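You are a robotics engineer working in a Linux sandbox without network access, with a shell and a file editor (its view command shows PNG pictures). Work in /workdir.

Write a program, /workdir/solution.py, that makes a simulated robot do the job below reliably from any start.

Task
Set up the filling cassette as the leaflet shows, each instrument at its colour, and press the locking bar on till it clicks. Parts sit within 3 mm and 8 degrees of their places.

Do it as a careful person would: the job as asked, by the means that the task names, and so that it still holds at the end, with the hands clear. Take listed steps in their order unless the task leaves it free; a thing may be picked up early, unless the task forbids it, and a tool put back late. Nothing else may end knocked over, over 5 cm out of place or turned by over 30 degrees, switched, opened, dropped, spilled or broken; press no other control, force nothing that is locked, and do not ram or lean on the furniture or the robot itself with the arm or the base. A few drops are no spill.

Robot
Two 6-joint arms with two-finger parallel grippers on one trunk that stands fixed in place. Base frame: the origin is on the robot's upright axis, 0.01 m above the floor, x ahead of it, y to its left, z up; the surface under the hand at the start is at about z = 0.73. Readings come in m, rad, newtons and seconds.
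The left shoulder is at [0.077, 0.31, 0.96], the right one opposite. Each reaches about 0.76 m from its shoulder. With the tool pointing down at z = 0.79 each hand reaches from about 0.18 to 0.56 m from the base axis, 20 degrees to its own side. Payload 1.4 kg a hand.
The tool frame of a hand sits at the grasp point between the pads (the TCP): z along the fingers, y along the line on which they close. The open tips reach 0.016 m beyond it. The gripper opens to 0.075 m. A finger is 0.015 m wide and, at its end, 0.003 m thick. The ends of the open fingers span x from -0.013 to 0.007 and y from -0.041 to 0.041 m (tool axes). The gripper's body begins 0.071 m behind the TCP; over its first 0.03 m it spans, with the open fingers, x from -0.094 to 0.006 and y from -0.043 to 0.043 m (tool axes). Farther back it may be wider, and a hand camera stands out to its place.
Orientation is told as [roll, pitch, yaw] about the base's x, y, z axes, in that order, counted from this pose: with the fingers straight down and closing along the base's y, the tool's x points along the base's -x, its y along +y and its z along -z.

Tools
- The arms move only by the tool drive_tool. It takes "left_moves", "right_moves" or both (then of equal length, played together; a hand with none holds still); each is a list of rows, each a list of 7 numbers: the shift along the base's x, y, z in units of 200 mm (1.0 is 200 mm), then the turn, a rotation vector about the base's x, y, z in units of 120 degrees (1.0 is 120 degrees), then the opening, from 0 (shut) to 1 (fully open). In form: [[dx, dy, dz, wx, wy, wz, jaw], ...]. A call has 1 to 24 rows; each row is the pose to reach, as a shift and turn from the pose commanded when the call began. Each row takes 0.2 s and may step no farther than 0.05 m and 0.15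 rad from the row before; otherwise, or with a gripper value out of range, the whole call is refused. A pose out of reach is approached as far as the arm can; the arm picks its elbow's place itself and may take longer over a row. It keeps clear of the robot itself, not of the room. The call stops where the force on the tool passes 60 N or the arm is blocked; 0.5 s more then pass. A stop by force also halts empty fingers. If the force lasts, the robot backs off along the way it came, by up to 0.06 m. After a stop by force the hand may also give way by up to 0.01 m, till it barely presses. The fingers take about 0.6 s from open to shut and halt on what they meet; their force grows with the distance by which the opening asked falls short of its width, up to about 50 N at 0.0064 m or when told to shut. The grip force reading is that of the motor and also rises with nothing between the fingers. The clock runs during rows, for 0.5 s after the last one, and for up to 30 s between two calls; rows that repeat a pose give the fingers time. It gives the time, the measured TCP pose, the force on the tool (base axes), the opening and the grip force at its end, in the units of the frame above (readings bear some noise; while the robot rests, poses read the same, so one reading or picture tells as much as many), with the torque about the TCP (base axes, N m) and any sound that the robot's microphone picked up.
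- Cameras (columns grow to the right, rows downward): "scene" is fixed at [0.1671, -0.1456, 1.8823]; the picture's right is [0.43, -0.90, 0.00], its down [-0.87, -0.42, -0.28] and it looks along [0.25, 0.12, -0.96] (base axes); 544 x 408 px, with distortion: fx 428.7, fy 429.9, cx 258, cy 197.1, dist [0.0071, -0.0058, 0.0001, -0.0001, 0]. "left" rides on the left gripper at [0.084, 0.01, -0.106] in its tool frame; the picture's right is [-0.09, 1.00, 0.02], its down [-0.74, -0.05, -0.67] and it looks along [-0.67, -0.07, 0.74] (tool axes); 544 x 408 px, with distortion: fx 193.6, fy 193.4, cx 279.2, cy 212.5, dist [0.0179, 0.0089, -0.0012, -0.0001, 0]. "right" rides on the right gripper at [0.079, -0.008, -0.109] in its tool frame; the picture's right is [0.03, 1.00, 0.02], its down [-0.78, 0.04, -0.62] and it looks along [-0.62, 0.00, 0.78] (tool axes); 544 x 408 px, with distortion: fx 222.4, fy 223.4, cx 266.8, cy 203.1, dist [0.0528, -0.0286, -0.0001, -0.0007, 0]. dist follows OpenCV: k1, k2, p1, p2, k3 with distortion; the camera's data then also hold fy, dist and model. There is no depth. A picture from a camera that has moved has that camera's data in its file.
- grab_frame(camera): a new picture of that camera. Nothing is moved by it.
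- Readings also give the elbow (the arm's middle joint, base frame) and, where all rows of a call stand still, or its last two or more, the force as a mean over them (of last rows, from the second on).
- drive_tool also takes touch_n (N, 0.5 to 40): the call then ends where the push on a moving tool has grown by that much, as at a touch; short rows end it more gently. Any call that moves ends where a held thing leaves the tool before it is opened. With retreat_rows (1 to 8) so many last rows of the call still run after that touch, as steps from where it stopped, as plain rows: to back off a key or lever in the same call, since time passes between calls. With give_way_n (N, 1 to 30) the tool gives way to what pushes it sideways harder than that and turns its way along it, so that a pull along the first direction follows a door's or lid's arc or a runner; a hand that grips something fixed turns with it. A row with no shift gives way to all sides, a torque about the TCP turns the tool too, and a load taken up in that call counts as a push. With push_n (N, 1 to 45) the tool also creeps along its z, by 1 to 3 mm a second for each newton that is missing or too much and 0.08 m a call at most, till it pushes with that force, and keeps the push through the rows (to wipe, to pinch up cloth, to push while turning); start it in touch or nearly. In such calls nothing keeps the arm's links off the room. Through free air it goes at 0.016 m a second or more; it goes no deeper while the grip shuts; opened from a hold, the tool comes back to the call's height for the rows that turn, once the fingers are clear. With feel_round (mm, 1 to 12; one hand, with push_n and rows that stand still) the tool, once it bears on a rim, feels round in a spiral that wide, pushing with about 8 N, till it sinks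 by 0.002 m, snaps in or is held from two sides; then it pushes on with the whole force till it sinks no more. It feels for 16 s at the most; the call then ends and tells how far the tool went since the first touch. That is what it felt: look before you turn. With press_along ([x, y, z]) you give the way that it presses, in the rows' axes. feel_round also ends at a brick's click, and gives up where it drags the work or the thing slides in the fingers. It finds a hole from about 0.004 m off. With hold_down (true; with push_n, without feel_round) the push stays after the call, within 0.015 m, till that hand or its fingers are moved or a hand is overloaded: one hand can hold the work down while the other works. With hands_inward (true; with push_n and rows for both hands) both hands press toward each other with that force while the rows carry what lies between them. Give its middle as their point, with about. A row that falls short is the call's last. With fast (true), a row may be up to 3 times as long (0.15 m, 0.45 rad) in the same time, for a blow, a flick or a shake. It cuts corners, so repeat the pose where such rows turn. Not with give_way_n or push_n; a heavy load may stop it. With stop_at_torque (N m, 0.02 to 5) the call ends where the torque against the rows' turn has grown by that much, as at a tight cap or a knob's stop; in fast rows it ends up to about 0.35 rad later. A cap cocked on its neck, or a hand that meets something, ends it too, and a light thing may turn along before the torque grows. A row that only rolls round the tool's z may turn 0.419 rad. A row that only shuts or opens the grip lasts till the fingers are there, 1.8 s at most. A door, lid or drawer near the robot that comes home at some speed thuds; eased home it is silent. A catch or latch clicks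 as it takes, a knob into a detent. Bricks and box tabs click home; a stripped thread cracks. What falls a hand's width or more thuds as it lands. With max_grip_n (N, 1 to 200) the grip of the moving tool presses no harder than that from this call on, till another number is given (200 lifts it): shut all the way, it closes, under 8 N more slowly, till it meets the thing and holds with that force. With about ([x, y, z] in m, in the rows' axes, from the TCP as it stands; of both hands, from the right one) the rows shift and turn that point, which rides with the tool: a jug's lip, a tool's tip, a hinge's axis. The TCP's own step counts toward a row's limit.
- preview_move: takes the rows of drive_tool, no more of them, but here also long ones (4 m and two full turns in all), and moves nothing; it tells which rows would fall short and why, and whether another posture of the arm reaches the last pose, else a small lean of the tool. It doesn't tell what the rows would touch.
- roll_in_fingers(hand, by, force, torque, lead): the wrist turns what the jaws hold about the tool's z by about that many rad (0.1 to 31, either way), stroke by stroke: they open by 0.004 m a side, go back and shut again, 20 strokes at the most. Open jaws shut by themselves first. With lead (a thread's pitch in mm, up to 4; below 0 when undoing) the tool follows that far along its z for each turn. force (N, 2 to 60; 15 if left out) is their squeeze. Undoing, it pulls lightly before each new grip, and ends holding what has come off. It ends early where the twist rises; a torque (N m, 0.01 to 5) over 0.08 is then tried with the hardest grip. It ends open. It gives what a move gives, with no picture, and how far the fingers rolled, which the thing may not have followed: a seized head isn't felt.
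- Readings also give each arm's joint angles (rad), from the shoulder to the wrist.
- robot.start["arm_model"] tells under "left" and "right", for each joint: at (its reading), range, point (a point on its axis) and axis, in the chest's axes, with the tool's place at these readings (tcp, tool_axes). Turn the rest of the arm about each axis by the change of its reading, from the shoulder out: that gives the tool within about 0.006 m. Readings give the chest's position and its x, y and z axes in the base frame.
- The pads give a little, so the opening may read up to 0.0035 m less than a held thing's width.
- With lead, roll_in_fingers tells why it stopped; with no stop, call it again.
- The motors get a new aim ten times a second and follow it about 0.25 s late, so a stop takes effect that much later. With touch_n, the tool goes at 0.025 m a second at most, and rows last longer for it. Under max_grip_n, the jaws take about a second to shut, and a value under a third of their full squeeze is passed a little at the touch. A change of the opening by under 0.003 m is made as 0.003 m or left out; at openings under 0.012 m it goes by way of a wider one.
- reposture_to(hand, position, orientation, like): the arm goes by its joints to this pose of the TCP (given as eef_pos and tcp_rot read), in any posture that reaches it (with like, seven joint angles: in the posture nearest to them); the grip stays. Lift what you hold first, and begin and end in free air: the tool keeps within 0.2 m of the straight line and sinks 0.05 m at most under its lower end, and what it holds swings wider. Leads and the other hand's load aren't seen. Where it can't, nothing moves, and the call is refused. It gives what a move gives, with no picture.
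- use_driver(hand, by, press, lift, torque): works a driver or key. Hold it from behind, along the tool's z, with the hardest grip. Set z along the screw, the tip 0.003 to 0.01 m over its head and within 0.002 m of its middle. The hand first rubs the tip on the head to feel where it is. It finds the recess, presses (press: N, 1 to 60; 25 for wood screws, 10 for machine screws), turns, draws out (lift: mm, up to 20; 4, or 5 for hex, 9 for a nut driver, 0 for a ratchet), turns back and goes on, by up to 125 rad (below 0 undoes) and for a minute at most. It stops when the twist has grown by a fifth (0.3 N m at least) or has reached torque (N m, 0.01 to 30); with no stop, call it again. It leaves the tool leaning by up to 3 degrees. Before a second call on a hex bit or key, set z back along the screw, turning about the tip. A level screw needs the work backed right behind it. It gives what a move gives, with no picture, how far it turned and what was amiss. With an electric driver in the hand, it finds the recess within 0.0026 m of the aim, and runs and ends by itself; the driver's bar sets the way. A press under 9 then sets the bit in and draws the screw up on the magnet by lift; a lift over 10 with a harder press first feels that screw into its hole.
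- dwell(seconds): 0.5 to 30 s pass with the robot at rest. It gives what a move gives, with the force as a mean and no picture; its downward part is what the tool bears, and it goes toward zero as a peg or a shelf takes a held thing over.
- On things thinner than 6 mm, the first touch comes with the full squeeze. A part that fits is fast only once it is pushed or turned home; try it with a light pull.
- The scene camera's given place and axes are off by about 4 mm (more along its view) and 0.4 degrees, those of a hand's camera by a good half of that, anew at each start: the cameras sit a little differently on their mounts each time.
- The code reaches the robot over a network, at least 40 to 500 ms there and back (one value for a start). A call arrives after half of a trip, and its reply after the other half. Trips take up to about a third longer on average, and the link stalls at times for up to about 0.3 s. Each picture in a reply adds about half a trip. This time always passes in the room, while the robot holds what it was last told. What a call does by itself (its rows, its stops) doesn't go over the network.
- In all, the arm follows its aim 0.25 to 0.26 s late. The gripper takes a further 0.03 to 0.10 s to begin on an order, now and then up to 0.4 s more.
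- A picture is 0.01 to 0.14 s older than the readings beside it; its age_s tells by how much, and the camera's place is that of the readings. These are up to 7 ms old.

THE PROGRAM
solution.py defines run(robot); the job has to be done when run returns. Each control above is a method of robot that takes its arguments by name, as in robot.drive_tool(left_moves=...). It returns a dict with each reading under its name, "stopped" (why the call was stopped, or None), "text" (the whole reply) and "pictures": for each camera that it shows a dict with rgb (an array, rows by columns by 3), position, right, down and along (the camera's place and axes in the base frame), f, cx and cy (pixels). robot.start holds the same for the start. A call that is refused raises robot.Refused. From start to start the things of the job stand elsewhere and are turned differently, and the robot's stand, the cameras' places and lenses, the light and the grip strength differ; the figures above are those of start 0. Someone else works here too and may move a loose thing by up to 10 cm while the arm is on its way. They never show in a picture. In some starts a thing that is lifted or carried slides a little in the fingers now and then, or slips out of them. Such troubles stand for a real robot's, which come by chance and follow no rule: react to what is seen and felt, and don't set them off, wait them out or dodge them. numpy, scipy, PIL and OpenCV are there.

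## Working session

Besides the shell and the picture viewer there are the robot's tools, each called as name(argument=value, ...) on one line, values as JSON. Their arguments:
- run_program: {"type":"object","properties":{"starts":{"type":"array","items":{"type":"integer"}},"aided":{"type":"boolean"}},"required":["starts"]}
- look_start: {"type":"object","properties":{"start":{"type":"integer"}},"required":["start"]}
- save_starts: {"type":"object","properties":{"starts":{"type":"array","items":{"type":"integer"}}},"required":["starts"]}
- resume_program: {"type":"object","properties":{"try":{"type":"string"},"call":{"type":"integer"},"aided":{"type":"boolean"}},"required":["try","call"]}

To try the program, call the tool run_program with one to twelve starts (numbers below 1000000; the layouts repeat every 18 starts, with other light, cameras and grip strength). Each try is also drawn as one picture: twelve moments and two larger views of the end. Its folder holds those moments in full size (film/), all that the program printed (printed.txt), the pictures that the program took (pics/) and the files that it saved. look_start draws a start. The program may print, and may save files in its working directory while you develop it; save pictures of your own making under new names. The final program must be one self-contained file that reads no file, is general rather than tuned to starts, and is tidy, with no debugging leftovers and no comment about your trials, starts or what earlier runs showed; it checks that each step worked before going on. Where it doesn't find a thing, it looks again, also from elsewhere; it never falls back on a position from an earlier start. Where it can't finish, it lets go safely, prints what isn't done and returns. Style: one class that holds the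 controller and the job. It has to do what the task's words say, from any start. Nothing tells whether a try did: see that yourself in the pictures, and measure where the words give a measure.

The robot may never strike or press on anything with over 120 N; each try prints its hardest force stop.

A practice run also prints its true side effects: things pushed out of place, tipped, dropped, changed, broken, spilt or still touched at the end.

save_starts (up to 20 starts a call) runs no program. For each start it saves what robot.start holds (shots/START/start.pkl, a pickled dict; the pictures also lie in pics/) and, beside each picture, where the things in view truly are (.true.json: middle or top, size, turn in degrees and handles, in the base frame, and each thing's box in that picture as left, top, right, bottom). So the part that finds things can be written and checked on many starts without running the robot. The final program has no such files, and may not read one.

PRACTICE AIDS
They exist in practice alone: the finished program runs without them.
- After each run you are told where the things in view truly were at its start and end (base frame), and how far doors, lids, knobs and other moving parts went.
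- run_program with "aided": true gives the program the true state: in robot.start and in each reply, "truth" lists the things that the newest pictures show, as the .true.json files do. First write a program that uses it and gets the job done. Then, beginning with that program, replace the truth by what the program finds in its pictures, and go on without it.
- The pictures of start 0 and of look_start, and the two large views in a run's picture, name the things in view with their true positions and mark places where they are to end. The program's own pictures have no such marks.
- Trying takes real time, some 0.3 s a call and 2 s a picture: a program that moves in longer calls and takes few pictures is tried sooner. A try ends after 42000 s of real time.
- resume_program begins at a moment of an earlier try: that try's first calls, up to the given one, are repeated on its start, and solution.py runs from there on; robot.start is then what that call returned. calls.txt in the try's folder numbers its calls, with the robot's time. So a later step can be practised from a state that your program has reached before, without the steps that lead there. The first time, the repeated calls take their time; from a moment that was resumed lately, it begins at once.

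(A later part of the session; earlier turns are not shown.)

```bash
cd /workdir && cat src/1a_geo.py src/1b_shapes.py src/2c_plan.py
```

```text
"""Sets up the dental filling cassette: rails, instruments, small fittings, locking bar.

The slotted floor of the cassette serves as a measuring target for the hand cameras. It first
calibrates both arms, and then guides every held part into its seat. Lengths are in metres;
tables of shapes are in millimetres at nominal size, and the common scale is measured.
"""
from contextlib import suppress
from types import SimpleNamespace as Record

import cv2
import numpy as np
from numpy.linalg import inv, norm
from scipy.optimize import least_squares
from scipy.spatial import ConvexHull
from scipy.spatial.transform import Rotation

MM = 0.001
UP = np.array([0.0, 0.0, 1.0])
HANDS = ("right", "left")
SIDE = {"left": 1.0, "right": -1.0}


# ---------------------------------------------------------------- poses

def rot(vector):
    return cv2.Rodrigues(np.array(vector, float))[0]


def rotvec(R):
    return Rotation.from_matrix(R).as_rotvec()


def pose(position=(0, 0, 0), R=np.eye(3)):
    T = np.eye(4)
    T[:3, :3], T[:3, 3] = R, position
    return T


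def twist(v):
    return pose(v[:3], rot(v[3:]))


def untwist(T):
    return np.r_[T[:3, 3], rotvec(T[:3, :3])]


def turn(axis, degrees):
    return pose(R=rot(np.eye(3)["xyz".index(axis)] * np.radians(degrees)))


def raised(T, height):
    return pose(UP * height) @ T


def apply(T, points):
    return np.asarray(points) @ T[:3, :3].T + T[:3, 3]


def difference(A, B):
    """Shift and turn, in base axes, that lead from pose B to pose A."""
    return np.r_[A[:3, 3] - B[:3, 3], rotvec(A[:3, :3] @ B[:3, :3].T)]


def nudged(T, v):
    return pose(T[:3, 3] + v[:3], rot(v[3:]) @ T[:3, :3])


def wrap(angle):
    return (angle + np.pi) % (2 * np.pi) - np.pi


DOWN = turn("y", 180)

# ---------------------------------------------------------------- arms

UPPER_ARM, FOREARM, FOREARM_BEND = 0.264, np.hypot(0.06, 0.245), np.arctan2(0.06, 0.245)
LINKS = np.array([[0, 0, 0], [0.02, 0, 0], [0, 0, UPPER_ARM], [-0.06, 0, 0.245], [0, 0, 0.074], [0, 0, 0]])
AXES = np.eye(3)[[2, 1, 1, 1, 0, 2]]
WRIST_TO_TCP = np.array([0.044, 0, 0.1663])
JAW = 0.075
FINGER_TIP = np.array([5.5, 39.5, 16.3]) * MM
PAD = np.array([-0.8, 0, 9.3]) * MM


def shoulder(hand):
    return np.array([0.06, 0.3 * SIDE[hand], 0.96])


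def chain(hand, q):
    """The tool's pose, and a point on and the direction of each joint's axis."""
    R, p, points, axes = np.eye(3), shoulder(hand), [], []
    for link, axis, angle in zip(LINKS, AXES, q):
        p = p + R @ link
        R = R @ rot(axis * angle)
        points.append(p)
        axes.append(R @ axis)
    return pose(p + R @ WRIST_TO_TCP, R), np.array(points), np.array(axes)


def joints(hand, T):
    """Joint angles for tool poses (..., 4, 4), and the least margin to a limit in rad."""
    R = T[..., :3, :3]
    wrist = T[..., :3, 3] - R @ WRIST_TO_TCP - shoulder(hand)
    q1 = np.arctan2(wrist[..., 1], wrist[..., 0])
    c, s = np.cos(q1)[..., None], np.sin(q1)[..., None]
    ahead, across = c * R[..., 0, :] + s * R[..., 1, :], c * R[..., 1, :] - s * R[..., 0, :]
    q5, q6 = -np.arcsin(np.clip(across[..., 2], -1, 1)), np.arctan2(across[..., 0], across[..., 1])
    pitch = np.arctan2(ahead[..., 2], R[..., 2, 2]) % (2 * np.pi)
    out = np.hypot(wrist[..., 0], wrist[..., 1]) - LINKS[1, 0] - LINKS[4, 2] * np.sin(pitch)
    rise = wrist[..., 2] - LINKS[4, 2] * np.cos(pitch)
    cosine = (out ** 2 + rise ** 2 - UPPER_ARM ** 2 - FOREARM ** 2) / (2 * UPPER_ARM * FOREARM)
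    bend = np.arccos(np.clip(cosine, -1, 1))
    q2 = np.arctan2(out, rise) - np.arctan2(FOREARM * np.sin(bend), UPPER_ARM + FOREARM * np.cos(bend))
    q3 = bend + FOREARM_BEND
    q4 = pitch - q2 - q3
    margin = np.min([1.5 * bend - 0.51 - 5 * np.maximum(cosine - 1, 0), 3.05 - q3, 1.53 - abs(q4), 1.5 - abs(q5),
                     2.05 - abs(q6)], axis=0)
    return np.stack([q1, q2, q3, q4, q5, q6], -1), margin


def gravity_torque(hand, q):
    tool, points, axes = chain(hand, q)
    centres = np.array([points[1], (points[1] + points[2]) / 2, (points[2] + points[3]) / 2, points[4],
                        points[4] + 0.03 * tool[:3, 2], apply(tool, [-0.035, 0, -0.1])])
    weights = -9.8 * np.outer([0, 1.4, 1.0, 0.45, 0.4, 0.7], UP)
    return np.array([np.cross(centres[j:] - points[j], weights[j:]).sum(0) @ axes[j] for j in range(6)])


def path(hand, A, B, step):
    """Poses from A to B: the wrist goes straight, and the tool turns the way its joints allow."""
    qa, qb = joints(hand, A)[0], joints(hand, B)[0]
    swing = (qb[0] - qb[5]) - (qa[0] - qa[5])
    quaternion = Rotation.from_matrix(B[:3, :3] @ A[:3, :3].T).as_quat()
    swing += wrap(2 * np.arctan2(quaternion[2], quaternion[3]) - swing)
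    lean = rotvec(rot(-UP * swing) @ B[:3, :3] @ A[:3, :3].T)
    start, end = apply(A, -WRIST_TO_TCP), apply(B, -WRIST_TO_TCP)
    angle = np.hypot(swing, norm(lean))
    count = int(max((norm(end - start) + 0.12 * abs(swing) + 0.18 * norm(lean)) / step, angle / 0.13)) + 1
    poses = []
    for t in np.arange(1, count + 1) / count:
        T = pose(start + t * (end - start), rot(UP * swing * t) @ rot(lean * t) @ A[:3, :3]) @ pose(WRIST_TO_TCP)
        T[2, 3] = A[2, 3] + t * (B[2, 3] - A[2, 3])
        poses.append(T)
    return poses


def gripper_hulls(gap):
    """Convex pieces of the fingers and of the gripper's body, in the tool frame."""
    sections = [(16.3, -8, 3.3), (0, -21, 5.5), (-13, -31, 7), (-45, -55, 22), (-56, -92, 25), (-70, -92, 25)]
    rings = [[(x, y, z) for x in (back, 6.5) for y in (0, thick)] for z, back, thick in sections]
    pieces = [np.array(a + b) * MM + [0, gap / 2, 0] for a, b in zip(rings, rings[1:])]
    return pieces + [p * [1, -1, 1] for p in pieces] + [box((-94, 7), (-50, 50), (-130, -56)) * MM]


def gripper_points(gap):
    """Points on the fingers, the gripper's body and the camera, in the tool frame."""
    hulls = gripper_hulls(gap) + [box((0, 95), (-24, 24), (-135, -100)) * MM]
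    lines = [np.linspace(a, b, int(norm(a - b) / (0.006 - 0.2 * hull[:, 2].max())) + 2)
             for hull in hulls for i, a in enumerate(hull) for j, b in enumerate(hull[:i]) if i ^ j in (1, 2, 4)]
    return np.unique(np.vstack(lines).round(5), axis=0)


# ---------------------------------------------------------------- shapes

def box(xs, ys, zs):
    return np.array([(x, y, z) for x in xs for y in ys for z in zs], float)


def circle(radius, z, x=0.0, y=0.0, count=32):
    a = np.arange(count) * 2 * np.pi / count
    return np.c_[x + radius * np.cos(a), y + radius * np.sin(a), np.full(count, float(z))]


def lathed(*profile):
    return np.vstack([circle(radius, z) for radius, z in profile])


def loop(points):
    """Edges of a figure on a level face; the body's colour lies to their left."""
    return [(a, b, UP, UP) for a, b in zip(points, np.roll(points, -1, 0))]


def hoop(points):
    """Edges of a line round a cylinder's wall."""
    pairs = [(a, b, a + b - 2 * points.mean(0)) for a, b in zip(points, np.roll(points, -1, 0))]
    return [(a, b, out / norm(out), out / norm(out)) for a, b, out in pairs]


def rim(radius, z, side, x=0.0):
    return loop(circle(radius, z, x, count=int(2.5 * radius) + 8)[::side])


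def rounded(x, y, z, length, width, radius):
    """The outline of a level rectangle with round corners, from its middle and its half sides."""
    count = int(radius / 2) + 2
    arc = np.c_[np.cos(np.linspace(0, np.pi / 2, count)), np.sin(np.linspace(0, np.pi / 2, count))]
    arc = (arc - 1) * (radius - 0.01) + [length, width]
    points = np.vstack([arc, arc[::-1] * [-1, 1], -arc, arc[::-1] * [1, -1]]) + [x, y]
    return np.c_[points, np.full(len(points), z)][norm(points - np.roll(points, 1, 0), axis=1) > 0.1]


def make_shape(pieces, marks=()):
    """A body of convex pieces: their planes, and points along its edges with the two faces' normals."""
    planes, samples = [], []
    edges = [(*mark, -1) for mark in marks]
    for index, piece in enumerate(pieces):
        hull = ConvexHull(piece)
        planes.append(np.unique(hull.equations.round(5), axis=0))
        for face, normal in enumerate(hull.equations[:, :3]):
            for corner, other in enumerate(hull.neighbors[face]):
                a, b = piece[np.delete(hull.simplices[face], corner)]
                if np.cross(b - a, normal) @ hull.equations[other, :3] < 0:
                    a, b = b, a
                if other > face and normal @ hull.equations[other, :3] < 0.9999:
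                    edges.append((a, b, normal, hull.equations[other, :3], index))
    for a, b, left, right, index in edges:
        count = int(norm(b - a) / 3) + 1
        for t in (np.arange(count) + 0.5) / count:
            point = a + t * (b - a)
            if index < 0 or all((p @ np.r_[point, 1]).max() > 0.01 for i, p in enumerate(planes) if i != index):
                samples.append((point, (b - a) / count, left, right))
    points, steps, left, right = np.moveaxis(samples, 1, 0)
    corners = np.vstack(pieces or [points])
    return Record(pieces=pieces, planes=planes, points=points, steps=steps, left=left, right=right,
                  corners=corners[ConvexHull(corners).vertices])


def rail_shape():
    teeth = []
    for x in range(-104, 105, 26):
        ends = np.clip([x - 7.4, x + 7.4], -104, 104)
        teeth.append(np.vstack([box(ends, (-6, 6), (8.9, 15.8)), box(ends + [1.7, -1.7], (-6, 6), (19.4,))]))
    return make_shape([box((-104, 104), (-6, 6), (0, 8.9))] + teeth)


def handle_shape():
    """An instrument's handle along x, with its eight grey rings."""
    marks = [edge for x in (-32, -28, -24, -20, 20, 24, 28, 32) for side in (-1, 1)
             for edge in hoop(circle(5.1, x + 0.6 * side, count=12)[::side, [2, 0, 1]])]
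    return make_shape([lathed((2.9, -54), (5.03, -48.7), (5.03, 48.7), (2.9, 54))[:, [2, 0, 1]]], marks)


def make_kind(shape, grips, ends, entry, aim, leeway=2.5, turns=(0, 180), faces=(), extra=()):
    """What parts of one form have in common.

    grips: middle, direction of the jaws, width, how far the tips reach below the middle, and cost.
    ends: the points that have to meet the seat. entry: the height at which they meet its guides.
    aim: how closely they are steered there. leeway: how far off its place the seated part may be.
    turns: the angles about z that leave the part as it is. faces: the other ways in which it may lie.
    """
    return Record(shape=shape, grips=grips, ends=np.array(ends), entry=entry, aim=aim, leeway=leeway,
                  turns=[turn("z", angle) for angle in turns], rests=[np.eye(4)] + [turn(*face) for face in faces],
                  solids=shape.pieces + list(extra), long=shape.corners.max() > 50)


def round_kind(shape, height, width):
    grips = [((0, 0, height), (np.cos(a), np.sin(a), 0), width, reach, cost)
             for a in np.radians(np.arange(0, 180, 15)) for reach, cost in ((8, 0), (3, 0.6))]
    return make_kind(shape, grips, ends=[(0, 0, 0), (0, 0, 10)], entry=7, aim=1.0, turns=range(0, 360, 15),
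                     faces=[("x", 90), ("x", 180)])


ALONG, ACROSS = np.eye(3)[:2]
RAIL = make_kind(
    rail_shape(), ends=[(-80, 0, 0), (80, 0, 0)], entry=7, aim=1.2, faces=[("x", 90), ("x", 180)],
    grips=[((0, 0, 14), ALONG, 15, 4.5, 0), ((0, 0, 19), ALONG, 15, 4.5, 2)]
    + [((x, 0, 11), ACROSS, 12, 7, 0.3 + abs(x) / 20) for x in (-26, 0, 26)])
BAR = make_kind(
    make_shape([box((-117, 117), (-8, 8), (0, 8.7)), box((-19.6, 19.6), (-5.8, 5.8), (9.8, 19))],
               rim(4, 8.7, -1, -109) + rim(4, 8.7, -1, 109)),
    ends=[(-109, 0, 0), (109, 0, 0)], entry=9.5, aim=0.9, faces=[("x", 90)],
    grips=[((0, 0, 14), ALONG, 40, 4.5, 0), ((0, 0, 19), ALONG, 40, 6, 2), ((0, 0, 14), ACROSS, 12, 4.5, 0.6)])
HANDLE = make_kind(
    handle_shape(), ends=[(-40, 0, 0), (40, 0, 0)], entry=8, aim=1.5, leeway=1.5,
    extra=[box((-84, 84), (-6, 6), (-1, 1))],
    grips=[((x, 0, 0), (0, np.cos(a), np.sin(a)), 10, reach, abs(x) / 20 + 4 * abs(a) + (8 - reach) * (10 + abs(x)) / 40)
           for x in (-20, -13, 0, 13, 20) for a in np.arange(-2, 3) * np.pi / 16 for reach in (8, 4.3)])
CUP = round_kind(make_shape([lathed((13.2, 0), (14.3, 2), (14.9, 27.6))], rim(12, 27.6, -1)), 18, 30)
HOLDER = round_kind(make_shape([lathed((10.5, 0), (12, 2), (12, 33.9))], rim(6.9, 34.4, -1) + rim(8.95, 34, 1)), 21, 24)
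PLAIN_WALL = make_shape([], [edge for z in range(9, 29, 3) for edge in hoop(circle(12, z, count=24))])
STAND = make_kind(
    make_shape([np.vstack([box((-11.4, 11.4), (-21.2, 21.2), (0.4,)), box((-11.7, 11.7), (-21.5, 21.5), (24.5,))])]),
    ends=[(0, -22, 0), (0, 22, 0)], entry=7, aim=1.0, faces=[("y", 90), ("x", 90)],
    extra=[box((-8, 8), (-16, 16), (24, 38))],
    grips=[((0, 0, 17), axis, width, reach, cost + (8 - reach) / 8)
           for axis, width, cost in ((ALONG, 24, 0.2), (ACROSS, 44, 0)) for reach in (8, 3)])

RACK_RIBS = [box((34 * side, 46 * side), (-45, 45), (0, 5)) for side in (-1, 1)]
COLOURS = ("red", "orange", "yellow", "green", "blue", "purple", "white", "black")
HUES = {"red": (1, 12, 0.45), "orange": (26, 11, 0.45), "yellow": (51, 11, 0.45), "green": (131, 20, 0.36),
        "blue": (216, 16, 0.48), "purple": (267, 18, 0.35), "teal": (174, 18, 0.45), "pink": (335, 16, 0.27),
        "copper": (7, 12, 0.55), "navy": (218, 18, 0.33)}
LANES = -115.0 + 26 * np.arange(8)
PATCHES = np.array([[(x, y, 0) for y in (-79, 79)] for x in LANES[:6]])
SLOTS = np.array([(x + 0.25, y - 0.25, 0) for x in range(-135, 136, 10) for y in range(-60, 61, 20)])
RIMS = [(0, 0, 17.4, 144, 94, 7), (117, -60, 6.3, 14.3, 14.3, 14.3), (117, -3, 6.3, 17.3, 17.3, 17.3),
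        (117, 55, 6.6, 14.6, 24.5, 1)]
FLOOR_HEIGHT = 6.0
CASSETTE = ([box((-145, 145), (-95, 95), (-FLOOR_HEIGHT, 0)), box((100, 135), (-75, 81), (0, 7))]
            + [box((140 * side, 145 * side), (-95, 95), (0, 18)) for side in (-1, 1)]
            + [box((-145, 145), (90 * side, 95 * side), (0, 18)) for side in (-1, 1)]
            + [box((x - 8, x + 8), (y - 9, y + 9), (0, 7)) for x in (-102, 54) for y in (-40, 40)]
            + [circle(radius, top, x) for x in (-133, 85) for radius, top in ((5.5, 20.5), (3.3, 30))])


def cassette_pattern():
    """What shows of the cassette: the floor's slots and patches, and the rims of the wall and the sockets."""
    figures = [rounded(x, y, 0, 2.05, 7.1, 2.05) for x, y, _ in SLOTS]
    figures += [rounded(x + 0.25, y - 0.25, 0, 9.7, 9, 2) for x in LANES for y in (-80.8, 80.8)]
    figures += [rounded(*place[:3], *np.subtract(place[3:], 0.9 * side))[::side] for place in RIMS for side in (1, -1)]
    shape = make_shape([], [edge for figure in figures for edge in loop(figure)])
    walls = [np.vstack([rounded(x, y, z, *size) for z in (0, 6.3)]) for x, y, _, *size in RIMS[1:]]
    for side in (-1, 1):
        walls += [box((143 * side, 145 * side), (-95, 95), (0, 17)), box((-145, 145), (93 * side, 95 * side), (0, 17))]
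    shape.planes = make_shape(walls).planes
    return Record(name="cassette", kind=Record(shape=shape), colour="black")


PATTERN = cassette_pattern()


def make_parts():
    """The parts in the leaflet's order, each with its seat in the cassette."""
    rows = [("rail", RAIL, "teal", (-24, y, 0), 0) for y in (40, -40)]
    rows += [(colour + " instrument", HANDLE, colour, (x, 0, 14.7), 90) for colour, x in zip(COLOURS, LANES)]
    rows += [("pellet holder", HOLDER, "line", (117, -60, 0), 0), ("liner cup", CUP, "navy", (117, -3, 0), 0),
             ("bur stand", STAND, "copper", (117, 55, 0), 0), ("locking bar", BAR, "pink", (-24, 0, 20.5), 0)]
    return [Record(name=name, kind=kind, colour=colour, place=np.array(place), yaw=yaw, pose=None, last=None,
                   turns=kind.turns[:1] if colour == "red" else kind.turns, seated=False, mirages=[])
            for name, kind, colour, place, yaw in rows]


# ---------------------------------------------------------------- grips and clearance

PLAY = 3.2 * MM
GRIP_FORCE = 25
CELL, CELLS = 0.0005, 400


def grips(kind, lying, unit):
    """All ways to take a part from above as it lies: tool poses in its frame, with widths and costs."""
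    tools, widths, costs = [], [], []
    for middle, axis, width, reach, cost in kind.grips:
        for side in (1, -1):
            x, y, z = side * lying[:3, :3] @ axis
            level = pose(R=rot(UP * np.arctan2(-x, y)) @ rot(ALONG * np.arcsin(np.clip(z, -1, 1))))
            for pitch in range(-30, 46, 5) if abs(z) < 0.42 else ():
                T = level @ turn("y", -pitch) @ DOWN
                lowest = 7 * MM * (abs(T[2, 0]) + abs(T[2, 2]))
                shift = level[:3, 2] * (lowest - reach * unit)
                tools.append(inv(lying) @ pose(apply(lying, np.array(middle) * unit) + shift) @ T @ pose(-PAD))
                widths.append(width * unit)
                costs.append(cost)
    tools, widths, costs = np.reshape(tools, (-1, 4, 4)), np.array(widths), np.array(costs, float)
    for width in set(widths) if len(kind.shape.planes) > 1 else ():
        fingers = gripper_points(width + 2 * PLAY)
        points = placed(tools[widths == width], fingers[fingers[:, 2] > -0.015]) / unit
        depth = -(points @ kind.shape.planes[0][:, :3].T + kind.shape.planes[0][:, 3]).max(-1).min(-1)
        costs[widths == width] += np.where(depth > -0.3, np.inf, 0)
    return tools, widths, costs


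def placed(tools, points):
    return points @ tools[:, :3, :3].transpose(0, 2, 1) + tools[:, None, :3, 3]


def lean_cost(tools):
    """Least for a tool that points about down, where its camera sees best."""
    pitch = np.degrees(np.arctan2(-tools[..., 2, 0], -tools[..., 2, 2]))
    return np.where((pitch > -36) & (pitch < 48), ((pitch - 5) / 35) ** 2 + np.maximum(pitch - 30, 0) / 8, np.inf)


def reach_cost(hand, tools):
    """Zero where the arm takes a tool pose, and one well above it, with ease; infinite where it can't."""
    q, margin = joints(hand, tools)
    margin = np.minimum(margin, joints(hand, raised(tools, 0.06))[1])
    return np.where(margin > 0.06, 20 * np.maximum(0.4 - margin, 0) ** 2 + 0.1 * abs(q[..., 5]), np.inf)


def relief(middle, solids, margin):
    """Map of the heights of bodies around a place, each grown sideways by the margin."""
    heights = np.zeros((2 * CELLS,) * 2, np.float32)
    for solid in sorted(solids, key=lambda s: s[:, 2].max()):
        corners = cv2.convexHull(np.round((solid[:, :2] - middle[:2]) / CELL + CELLS).astype(np.int32))
        cv2.fillConvexPoly(heights, corners, float(solid[:, 2].max()))
        cv2.polylines(heights, [corners], True, float(solid[:, 2].max()), round(2 * margin / CELL))
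    return heights


def intrusion(heights, middle, points):
    """How deep points (..., n, 3) reach into the bodies of a relief."""
    u, v = np.moveaxis(np.clip((points[..., :2] - middle[:2]) / CELL + CELLS + 0.5, 0, 2 * CELLS - 1).astype(int), -1, 0)
    return (heights[v, u] - points[..., 2]).max(-1)


def crowding(room, tools, widths):
    """Zero where the open gripper has ample room; infinite where it would run into something."""
    costs = np.zeros(len(tools))
    for width in set(widths):
        local, chosen = gripper_points(width + 2 * PLAY), widths == width
        points = placed(tools[chosen], local)
        points[..., 2] -= np.clip(-0.1 * local[:, 2], 0, 0.008)
        tight, wide = (intrusion(heights, room.middle, points) for heights in room.reliefs)
        costs[chosen] = np.where(tight > 0.3 * MM, np.inf, np.clip(wide / (3 * MM), 0, 1.5))
    return costs
```

```bash
cd /workdir && cat src/2a_vis.py src/2b_parts.py
```

```text
# ---------------------------------------------------------------- pictures

def project(view, points):
    """Pixels of points given in the base frame."""
    X = apply(inv(view.camera), points)
    x, y = np.moveaxis(X[..., :2] / np.maximum(X[..., 2:], 1e-3), -1, 0)
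    k1, k2, p1, p2, k3 = view.dist
    r = np.minimum(x * x + y * y, 3.5)
    gain = 1 + r * (k1 + r * (k2 + r * k3))
    return np.stack([view.K[0, 0] * (x * gain + 2 * p1 * x * y + p2 * (r + 2 * x * x)) + view.K[0, 2],
                     view.K[1, 1] * (y * gain + p1 * (r + 2 * y * y) + 2 * p2 * x * y) + view.K[1, 2]], -1)


def sample(image, pixels):
    """Interpolated values at pixels (..., 2); zero outside of the picture."""
    if not pixels.size:
        return np.zeros(pixels.shape[:-1] + image.shape[2:], np.float32)
    grid = np.clip(pixels, -50, 5000).astype(np.float32).reshape(-1, pixels.shape[-2], 2)
    return cv2.remap(image, grid, None, cv2.INTER_LINEAR).reshape(pixels.shape[:-1] + image.shape[2:])


def blur(image, sigma):
    return cv2.GaussianBlur(image, (0, 0), sigma)


def plane_grid(xs, ys, z=0.0):
    x, y = np.meshgrid(xs, ys)
    return np.stack([x, y, np.full_like(x, z, dtype=float)], -1)


def cover(view, hulls, margin):
    """Mask of the pixels that convex bodies hide."""
    mask = np.zeros(view.rgb.shape[:2], np.uint8)
    for hull in hulls:
        if apply(inv(view.camera), hull)[:, 2].min() > 0.005:
            outline = cv2.convexHull(np.round(np.clip(project(view, hull), -3000, 3000) * 8).astype(np.int32))
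            cv2.fillConvexPoly(mask, outline, 1, shift=3)
    disc = cv2.getStructuringElement(cv2.MORPH_ELLIPSE, (2 * margin + 1, 2 * margin + 1))
    return cv2.dilate(mask, disc).astype(np.float32)


def likeness(view, colour):
    """From 0 to 1: how much each pixel looks like this colour. "line" stands for thin dark lines."""
    if colour not in view.maps:
        rgb = blur(view.rgb, 0.6)
        a, b = rgb[..., 0] - 0.5 * (rgb[..., 1] + rgb[..., 2]), 0.866 * (rgb[..., 1] - rgb[..., 2])
        saturation = np.hypot(a, b) / (rgb.max(-1) + 12)
        light = np.log(view.rgb.mean(-1) + 15)
        if colour in HUES:
            hue, width, usual = HUES[colour]
            off = wrap(np.arctan2(b, a) - np.radians(hue)) / np.radians(width)
            result = np.clip((saturation / usual - 0.5) / 0.4, 0, 1) * np.exp(-0.25 * np.square(off * off))
        else:
            if colour == "line":
                contrast = 2.5 * cv2.morphologyEx(light, cv2.MORPH_BLACKHAT, np.ones((5, 5)))
            elif colour == "black":
                contrast = 1.2 * (cv2.blur(light, (41, 41)) - light) + 0.2
            else:
                contrast = 1.5 * (light - cv2.blur(light, (41, 41))) + 0.35
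            result = np.clip(contrast, 0, 1) * np.clip((0.24 - saturation) / 0.12, 0, 1)
        view.maps[colour] = result.astype(np.float32)
    return view.maps[colour]


def peak_offset(before, at, after):
    return 0.5 * (before - after) / np.minimum(before + after - 2 * at, -1e-9)


def finger_tips(views):
    """Where the camera, as it is said to sit, sees the middle between the open finger tips."""
    view = views[0]
    image = np.percentile([v.rgb.max(-1) for v in views], 70, axis=0).astype(np.float32)
    tips = []
    for side in (-1, 1):
        grid = plane_grid(side * FINGER_TIP[1] + np.arange(-14, 14, 0.1) * MM, np.arange(36, -4, -0.1) * MM,
                          FINGER_TIP[0])[..., [2, 0, 1]]
        patch = sample(image, project(view, apply(view.tool, grid)))
        dark, bright = np.percentile(patch[-60:], 10), np.median(patch[:150])
        labels = cv2.connectedComponents((patch < (dark + bright) / 2).astype(np.uint8))[1]
        if bright < dark + 25 or not labels[-1].any():
            return None
        rows, columns = np.nonzero(labels == np.bincount(labels[-1][labels[-1] > 0]).argmax())
        tips.append(grid[rows.min(), int(round(columns[rows < rows.min() + 12].mean()))])
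    eye = (inv(view.tool) @ view.camera)[:3, 3]
    middle = eye + ((tips[0] + tips[1]) / 2 - eye) * 2 * FINGER_TIP[1] / (tips[1][1] - tips[0][1])
    return middle if abs(tips[0][2] - tips[1][2]) < 2 * MM else None


# ---------------------------------------------------------------- finding the cassette

def patch_maps(view):
    return [likeness(view, colour) for colour in COLOURS[:6]]


def patch_score(view, T, unit, free):
    """About the number of colour patches that show where this pose of the cassette puts them."""
    probes = np.array([(x, y, 0) for x in (-6.5, 6.5, -13, 13) for y in (-3, 3)])
    signs = np.repeat([0.25, -0.25], 4)
    total = 0.0
    for image, centres in zip(patch_maps(view), PATCHES):
        pixels = project(view, apply(T, (centres[:, None] + probes) * unit))
        total += np.maximum((sample(image, pixels) * sample(free, pixels)) @ signs, 0).sum()
    return total


def cassette_candidates(view, height, unit):
    """Poses on the table at which the rows of colour patches may lie, best first."""
    cell = 0.004
    grid = plane_grid(np.arange(0.15, 0.85, cell), np.arange(-0.6, 0.6, cell), height)
    pixels = project(view, grid)
    maps = [sample(m * view.free, pixels) for m in patch_maps(view)]
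    maps = [np.clip(blur(m, 2) - 2.5 * blur(m, 6), 0, 0.2) for m in maps]
    found = []
    for yaw in range(0, 360, 5):
        for stretch in (0.88, 1.0, 1.12):
            total = 0
            for image, centres in zip(maps, PATCHES):
                for x, y, _ in apply(turn("z", yaw), centres) * unit * stretch / cell:
                    total = total + np.roll(image, (-round(y), -round(x)), (0, 1))
            found.append((total.max(), yaw, grid.reshape(-1, 3)[total.argmax()]))
    kept = []
    for _, yaw, place in sorted(found, key=lambda f: -f[0]):
        T = pose(place) @ turn("z", yaw)
        if all(norm(difference(T, other) * [1, 1, 1, 0, 0, 0.1]) > 0.03 for other in kept):
            kept.append(T)
    return kept[:3]


def align_patches(view, T, unit):
    """Random search for the pose near T that lays the patches on their colours."""
    rng = np.random.default_rng(0)
    spread = np.array([0.01] * 3 + [0.04] * 3)
    points = apply(inv(view.camera) @ T, PATCHES.reshape(-1, 3) * unit)
    tries = rng.normal(size=(6000, 6)) * spread
    for sigma in (6, 5, 4, 3, 3, 3, 3):
        moved = points @ Rotation.from_rotvec(-tries[:, 3:]).as_matrix() + tries[:, None, :3]
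        pixels = project(view, apply(view.camera, moved))
        score = sum(sample(blur(m, sigma) - blur(m, 3 * sigma), pixels[:, 2 * i:2 * i + 2]).sum(1)
                    for i, m in enumerate(patch_maps(view)))
        best = tries[np.argsort(0.02 * ((tries / spread) ** 2).sum(1) - score)[:60]]
        jitter = rng.multivariate_normal(np.zeros(6), np.cov(best.T) / 2, 3000)
        tries = np.vstack([best, best[rng.integers(60, size=3000)] + jitter])
    return view.camera @ twist(tries[0]) @ inv(view.camera) @ T


def match_slots(view, T, unit, free):
    """The floor's slots that are found near their expected places, and their pixels."""
    pixels = project(view, apply(T, plane_grid(np.arange(-299.5, 300), np.arange(-159.5, 160)) * unit / 2))
    floor = np.log(sample(view.rgb.mean(-1), pixels) + 10)
    usable = cv2.erode(sample(free, pixels), np.ones((33, 13))) > 0.99
    x, y = np.meshgrid(np.arange(-9, 10) / 2, np.arange(-19, 20) / 2)
    template = np.clip((np.hypot(x, np.maximum(abs(y) - 5, 0)) - 1.9) / 1.5, -0.5, 0.5).astype(np.float32)
    match = cv2.matchTemplate(floor, template, cv2.TM_CCOEFF_NORMED)
    slots, seen = [], []
    for slot in SLOTS:
        u, v = int(2 * slot[0] + 300), int(2 * slot[1] + 160)
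        w = match[v - 35:v - 2, u - 19:u + 2]
        a, b = np.unravel_index(w.argmax(), w.shape)
        if usable[v, u] and w[a, b] > 0.75 and 0 < a < 32 and 0 < b < 20:
            shift = [b - 10 + peak_offset(*w[a, b - 1:b + 2]), a - 16 + peak_offset(*w[a - 1:a + 2, b]), 0]
            slots.append(slot)
            seen.append(slot + np.array(shift) / 2)
    if len(slots) < 12:
        return None
    slots, seen = np.array(slots), np.array(seen)
    shifts = seen - slots
    agree = norm(shifts[:, None] - shifts, axis=-1) < 4
    keep = agree[agree.sum(1).argmax()]
    return slots[keep] * unit, project(view, apply(T, seen[keep] * unit))


def lock_slots(view, T, unit, free, scales):
    """Refines the cassette's pose on its slots; gives it with the number of slots that fit."""
    for scale in scales:
        found = match_slots(view, T, unit, free)
        if found is None:
            return T, 0
        slots, pixels = found
        fit = least_squares(lambda v: np.r_[(project(view, apply(T @ twist(v), slots)) - pixels).ravel(), 10 * v],
                            np.zeros(6), loss="cauchy", f_scale=scale, x_scale=0.01, max_nfev=15)
        T = T @ twist(fit.x)
    return T, int((norm(fit.fun[:-6].reshape(-1, 2), axis=1) < 0.5).sum())


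def fit_cassette(view, guess, unit, free):
    """The cassette's pose near a guess, or None. The patches tell which slot is which."""
    T, count = lock_slots(view, guess, unit, free, (1.5, 0.6))
    if count < 12:
        return None
    options = [T @ pose([x * unit, y * unit, 0]) for x in (0, -10, 10, -20, 20) for y in (0, -20, 20)]
    scores = [patch_score(view, option, unit, free) for option in options]
    best = np.argmax([s - 30 * norm(difference(o, guess)[:3]) for s, o in zip(scores, options)])
    T, count = lock_slots(view, options[best], unit, free, (0.25,))
    return T if count >= 14 and scores[best] > 0.9 and T[2, 2] > 0.98 else None


def search_cassette(view, guess, unit, free):
    """The cassette's pose near the guess or, failing that, anywhere on the table; or None."""
    T = fit_cassette(view, align_patches(view, guess, unit), unit, free)
    if T is not None and patch_score(view, T, unit, free) > 2.5:
        return T
    for candidate in cassette_candidates(view, guess[2, 3], unit):
        T = fit_cassette(view, align_patches(view, candidate, unit), unit, free)
        if T is not None and patch_score(view, T, unit, free) > 2.5:
            return T
    return None


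# ---------------------------------------------------------------- finding parts

def hidden(shape, eye, points):
    """Whether the body lies between the eye and each point, all in the body's frame."""
    result = np.zeros(len(points), bool)
    for planes in shape.planes:
        near, far = points @ planes[:, :3].T + planes[:, 3] + 0.15, planes[:, :3] @ eye + planes[:, 3]
        crossing = near / (near - far + 1e-9)
        enter = np.where(near > 0, np.where(far > 0, 2, crossing), 0).max(1)
        leave = np.where((near <= 0) & (far > 0), crossing, 1).min(1)
        result |= enter < leave
    return result


def outline(view, shape, T, unit, others):
    """The points on a body's edges that the camera sees. Normals point out of the body's colour."""
    sight = apply(inv(T), view.camera[:3, 3]) / unit - shape.points
    sight /= norm(sight, axis=1, keepdims=True)
    left, right = (sight * shape.left).sum(1), (sight * shape.right).sum(1)
    bend = (shape.left * shape.right).sum(1)
    border = np.where(bend > 0.99995, left > 0.35, (left > 0) != (right > 0))
    index = np.flatnonzero(border | ((bend < 0.75) & (np.minimum(left, right) > 0.12)))
    index = index[~hidden(shape, apply(inv(T), view.camera[:3, 3]) / unit, shape.points[index])]
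    points = apply(T, shape.points[index] * unit)
    pixels = project(view, points)
    along = project(view, points + shape.steps[index] @ T[:3, :3].T * unit) - pixels
    lengths = norm(along, axis=1) + 1e-6
    normals = along[:, ::-1] * [-1, 1] * (np.where(left[index] > 0, 1, -1) / lengths)[:, None]
    seen = (sample(view.free, pixels[:, None] + normals[:, None] * [[-2], [2]]).min(1) > 0.99)
    seen &= apply(inv(view.camera), points)[:, 2] > 0.02
    for other in others:
        if norm(other.pose[:3, 3] - T[:3, 3]) < 0.17:
            back = inv(other.pose)
            seen &= ~hidden(other.kind.shape, apply(back, view.camera[:3, 3]) / unit, apply(back, points) / unit)
    return Record(points=points[seen], pixels=pixels[seen], normals=normals[seen], border=border[index][seen],
                  drawn=bend[index][seen] > 0.99995, weights=np.minimum(lengths[seen] / 3, 1),
                  share=lengths[seen].sum() / (lengths.sum() + 1e-9))


def pixel_slopes(view, edges, frame, spread):
    """How the edge points' pixels move when the body makes each of the spread's moves."""
    moves = [frame @ twist(step) @ inv(frame) for step in spread * 0.01]
    return np.stack([project(view, apply(move, edges.points)) - edges.pixels for move in moves], -1) * 100


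def gradients(image, sigma):
    smooth = blur(image, sigma)
    return cv2.Sobel(smooth, -1, 1, 0, ksize=1) / 2, cv2.Sobel(smooth, -1, 0, 1, ksize=1) / 2


def edge_tensor(view, sigma):
    """Strength and direction of the picture's edges, above their local mean."""
    if sigma not in view.maps:
        gx, gy = gradients(np.log(view.rgb + 25), 0.6)
        tensor = np.stack([(gx * gx).mean(-1), (gx * gy).mean(-1), (gy * gy).mean(-1)], -1)
        strength = np.sqrt(tensor[..., :1] + tensor[..., 2:])
        tensor *= view.free[..., None] / ((strength + 0.01) * (strength + 0.08))
        view.maps[sigma] = blur(tensor, 0.7 * sigma) - blur(tensor, 3 * sigma)
    return view.maps[sigma]


def search_edges(view, edges, slopes, colour, start, width, sigma):
    """Random search for the move, in spreads, that lays the outline on the picture's edges and colour."""
    rng = np.random.default_rng(0)
    across = (slopes * edges.normals[..., None]).sum(1)
    leverage = (across @ inv(across.T * edges.weights @ across + 20 * np.eye(6)) * across).sum(1)
    importance = np.cumsum(edges.weights * (leverage + 1e-9) ** 0.7)
    chosen = np.searchsorted(importance, (np.arange(200) + 0.5) / 200 * importance[-1])
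    nx, ny = edges.normals[chosen].T
    outward = -2.5 * sigma * edges.tinted[chosen]
    factors = np.stack([nx * nx, 2 * nx * ny, ny * ny], -1) * 2, np.stack([nx * outward, ny * outward], -1)
    images = edge_tensor(view, sigma), np.stack(gradients(likeness(view, colour), sigma), -1) * view.free[..., None]
    tries = rng.normal(size=(1500, 6)) @ width
    tries[0] = 0
    for _ in range(4):
        pixels = edges.pixels[chosen] + np.einsum("ijk,nk->nij", slopes[chosen], tries, optimize=True)
        score = sum(sample(image, pixels).reshape(len(tries), -1) @ factor.ravel() / len(chosen)
                    for image, factor in zip(images, factors))
        best = tries[np.argsort(0.008 * ((start + tries) ** 2).sum(1) - score)[:25]]
        jitter = rng.multivariate_normal(np.zeros(6), np.cov(best.T) / 2, 500)
        tries = np.vstack([best, best[rng.integers(25, size=500)] + jitter])
    return tries[0]


def match_edges(view, edges):
    """For each edge point: how far along its normal the picture's edge lies, in pixels, and its strength."""
    steps = np.arange(-6, 7) / 2
    tangents = edges.normals[:, ::-1] * [1, -1]
    profile = sum(sample(view.rgb, (edges.pixels + side * tangents)[:, None] + steps[:, None] * edges.normals[:, None])
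                  for side in (-1, 0, 1)) / 3
    slope = norm(profile[:, 2:] - profile[:, :-2], axis=-1) / (profile.mean((1, 2))[:, None] + 25)
    peaks = (slope[:, 1:-1] >= slope[:, :-2]) & (slope[:, 1:-1] > slope[:, 2:])
    best = (peaks * slope[:, 1:-1] * np.exp(-steps[2:-2] ** 2 / 3)).argmax(1)
    rows = np.arange(len(best))
    offsets = steps[best + 2] + peak_offset(slope[rows, best], slope[rows, best + 1], slope[rows, best + 2]) / 2
    strength = peaks[rows, best] * slope[rows, best + 1]
    return np.clip(offsets, -3, 3), strength ** 2 / (strength ** 2 + 0.1 ** 2)


def agreement(offsets, strength):
    return strength * np.exp(-(offsets / 0.8) ** 2)


def solve_edges(edges, across, offsets, strength, start):
    """The move, in spreads, that fits the matched edges; the outline may also be a little fat or thin."""
    A, step = np.c_[across, 0.15 * edges.border], np.zeros(7)
    for scale in (1.0, 0.6, 0.4, 0.4):
        weights = edges.weights * strength / (1 + ((offsets - A @ step) / scale) ** 2) / 0.6 ** 2
        step = np.linalg.solve(A.T * weights @ A + np.eye(7), A.T * weights @ offsets - np.r_[start, 0])
    return step[:6]


def fit_part(view, part, guess, frame, spread, unit, others=()):
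    """The part's pose near a guess, or None. The spread's six rows are the guess's likely errors in the frame."""
    total, width = np.zeros(6), np.eye(6)
    for sigma in (4, 2, 1, 0, 0, 0):
        T = frame @ twist(total @ spread) @ inv(frame) @ guess
        edges = outline(view, part.kind.shape, T, unit, others)
        if edges.weights.sum() < 12:
            return None
        edges.tinted = edges.drawn if part.kind is HOLDER else edges.border
        slopes = pixel_slopes(view, edges, frame, spread)
        across = (slopes * edges.normals[..., None]).sum(1)
        stiffness = across.T @ across / len(across)
        if not sigma:
            offsets, strength = match_edges(view, edges)
            total += solve_edges(edges, across, offsets, strength, total)
        elif np.trace(stiffness) > sigma ** 2:
            total += search_edges(view, edges, slopes, part.colour, total, width, sigma)
            width = np.linalg.cholesky(inv(np.eye(6) + stiffness / (0.4 * sigma) ** 2)).T
    inner, outer = sample(likeness(view, part.colour), edges.pixels + edges.normals * [[[-1]], [[1]]])
    if part.kind is HOLDER:
        wall = outline(view, PLAIN_WALL, T, unit, others)
        fill = 1 - (wall.weights @ match_edges(view, wall)[1] + 1) / (wall.weights.sum() + 8)
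        tint = np.average((inner - outer) * edges.tinted, weights=edges.weights) / 2 + fill - 0.8
    else:
        body = cover(view, [apply(T, piece * unit) for piece in part.kind.shape.pieces], 0) * view.free
        fill = (body * likeness(view, part.colour)).sum() / (body.sum() + 1)
        tint = np.average(inner - outer, weights=edges.weights * edges.tinted + 1e-9)
    return Record(pose=frame @ twist(total @ spread) @ inv(frame) @ guess, edges=edges, share=edges.share,
                  edge=np.average(agreement(offsets, strength), weights=edges.weights), tint=tint, fill=fill)


def track_cassette(view, guess, shift, unit, others):
    """The cassette's pose close to a guess, or None. As the slots repeat, patches and rims have to fit best there."""
    fit = fit_part(view, PATTERN, guess, view.tool, np.diag([shift] * 3 + [2.5 * shift] * 3), unit, others)
    if fit is None or fit.edge < 0.42:
        return None
    points = apply(inv(fit.pose), fit.edges.points) / unit
    unique = (points[:, 2] > 1) | (abs(points[:, 1]) > 70)
    points, normals, weights = points[unique], fit.edges.normals[unique], fit.edges.weights[unique]
    scores = []
    for step in box((0, -10, 10, -20, 20, -30, 30), (0, -20, 20), (0,)):
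        edges = Record(pixels=project(view, apply(fit.pose, (points + step) * unit)), normals=normals)
        scores.append(weights @ agreement(*match_edges(view, edges)) / (weights.sum() + 5))
    bonus = 0.04 if norm(difference(fit.pose, guess)[:2]) < 0.005 else 0.0
    return fit.pose if scores[0] + bonus > max(0.3, *scores[1:]) else None


def merit(fit):
    return fit.edge + fit.tint if fit else -1.0


def convincing(part, fit):
    """Whether a fit shows the part's edges and its colour."""
    if fit is None:
        return False
    if part.colour in HUES:
        return fit.fill > 0.2 and fit.edge > 0.25 and fit.fill + merit(fit) > 1.05
    if part.kind is HOLDER:
        return fit.edge > 0.28 and fit.fill + 0.4 * fit.edge > 0.9 and merit(fit) > 0.42
    return fit.edge > 0.36 and fit.tint > 0.07 and merit(fit) > 0.52


def resting(kind, rest, unit):
    """The pose of a part that lies this way with its middle over the origin."""
    corners = apply(rest, kind.shape.corners) * unit
    middle = (corners.min(0) + corners.max(0)) / 2
    return pose(-np.r_[middle[:2], corners[:, 2].min()]) @ rest


def colour_peaks(view, part, lying, middle, unit):
    """Scored poses around a place on a support at which the part's colour has about the part's form."""
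    cell, corners = 0.002, apply(lying, part.kind.shape.corners * unit)
    grid = plane_grid(*[np.arange(-110, 111) * cell] * 2) + middle
    image = sample(likeness(view, part.colour) * view.free, project(view, grid + UP * 0.6 * corners[:, 2].max()))
    size = int(abs(corners).max() / cell) + 12
    for yaw in range(0, 180, 3 if size > 35 else 15):
        kernel = np.zeros((2 * size + 1,) * 2, np.float32)
        points = apply(turn("z", yaw), corners)[:, :2] / cell + size
        cv2.fillConvexPoly(kernel, cv2.convexHull(np.round(points * 8).astype(np.int32)), 1, shift=3)
        around = cv2.dilate(kernel, np.ones((7, 7))) - kernel
        score = cv2.filter2D(image, -1, kernel / kernel.sum() - 0.8 * around / around.sum(), borderType=cv2.BORDER_CONSTANT)
        for v, u in np.argwhere((score == cv2.dilate(score, np.ones((9, 9)))) & (score > max(0.13, score.max() / 2))):
            yield score[v, u], pose(grid[v, u]) @ turn("z", yaw) @ lying


def edge_peaks(view, part, lying, middle, unit):
    """The same for bare steel, which shows by edges on its outline and by none across its wall."""
    shifts = plane_grid(*[np.arange(-10, 10) * 0.002] * 2).reshape(-1, 1, 3)
    for tile in plane_grid(*[np.arange(-3, 4) * 0.04] * 2).reshape(-1, 3):
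        for yaw in range(0, 1 if lying[2, 2] > 0.9 else 360, 18):
            T = pose(middle + tile) @ turn("z", yaw) @ lying
            responses = []
            for shape in (part.kind.shape, PLAIN_WALL):
                edges = outline(view, shape, T, unit, ())
                (nx, ny), weights = edges.normals[::2].T, edges.weights[::2]
                tensor = sample(edge_tensor(view, 1.5), project(view, edges.points[::2] + shifts))
                response = (tensor * np.c_[nx * nx - ny * ny / 2, 3 * nx * ny, ny * ny - nx * nx / 2]).sum(-1)
                responses.append(np.tanh(10 * np.maximum(response, 0)) @ weights / (weights.sum() + 5))
            score = responses[0] - responses[1]
            if score.max() > 0.2:
                yield score.max(), pose(shifts[score.argmax(), 0]) @ T


def part_candidates(view, part, rest, middle, unit):
    """A few different poses at which a part may lie in this way around a place on a support, best first."""
    lying, kept = resting(part.kind, rest, unit), []
    reach = abs(part.kind.shape.corners).max(0) * unit * 0.5 + 0.008
    peaks = (edge_peaks if part.kind is HOLDER else colour_peaks)(view, part, lying, middle, unit)
    for _, T in sorted(peaks, key=lambda peak: -peak[0]):
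        if len(kept) < 4 and not any((abs((inv(other) @ T)[:3, 3]) < reach).all() for other in kept):
            kept.append(T)
    return kept if rest[2, 2] > 0.9 else kept + [T @ inv(lying) @ turn("z", 180) @ lying for T in kept]


def mirror_lead(view, T, unit):
    """How much more a round, plain head shows at the +x end of the mirror's handle than at the other."""
    strengths = []
    for x in (72.5, -72.5):
        pixels = project(view, apply(T, np.array([circle(radius, 0, x) for radius in np.arange(0.5, 13)]) * unit))
        seen = sample(view.free, pixels).min(0) > 0.99
        if seen.mean() < 0.6:
            return 0.0
        steps = abs(np.diff(np.log(sample(view.rgb.mean(-1), pixels) + 25), axis=0))[:, seen]
        strengths.append(np.median(steps[6:].max(0)) - 1.2 * np.median(steps[:6].max(0)))
    return strengths[0] - strengths[1]


def by_the_ends(view, T, unit):
    """A rail's pose, shifted by whole teeth so that its colour shows from end to end."""
    flanks = np.array([box((x + 4, x + 22), (0,), (15,)) for x in range(-234, 209, 26)])
    pixels = project(view, apply(T, flanks * unit))
    shows = sample(likeness(view, "teal") * view.free, pixels).max(1) - 0.3 * sample(view.free, pixels).min(1)
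    shifts = np.arange(-5, 6)
    return T @ pose(ALONG * 26 * unit * shifts[np.argmax(np.convolve(shows, np.ones(8), "valid") - 0.1 * abs(shifts))])


def by_the_burs(view, T, unit):
    """The bur stand's pose, turned so that its burs are on the face where they show."""
    burs = np.array([(x, y, z) for x in (-5, 5) for y in (-14, 0, 14) for z in range(25, 38, 2)]) * unit
    middle = pose(UP * 12.4 * unit)
    poses, contrasts = [T @ middle @ turn("y", angle) @ inv(middle) for angle in (0, 90, 180, 270)], []
    for option in poses:
        aside = np.cross(option[:3, 2], option[:3, 3] - view.camera[:3, 3])
        points = apply(option, burs) + aside / norm(aside) * unit * [[[-2.5]], [[0]], [[2.5]]]
        left, bur, right = np.log(sample(view.rgb[..., 0], project(view, points)) + 25)
        contrasts.append(max(np.mean(np.minimum(left, right) - bur), 0))
    return poses[np.argmax(contrasts + np.eye(4)[0] * 0.05)]
```

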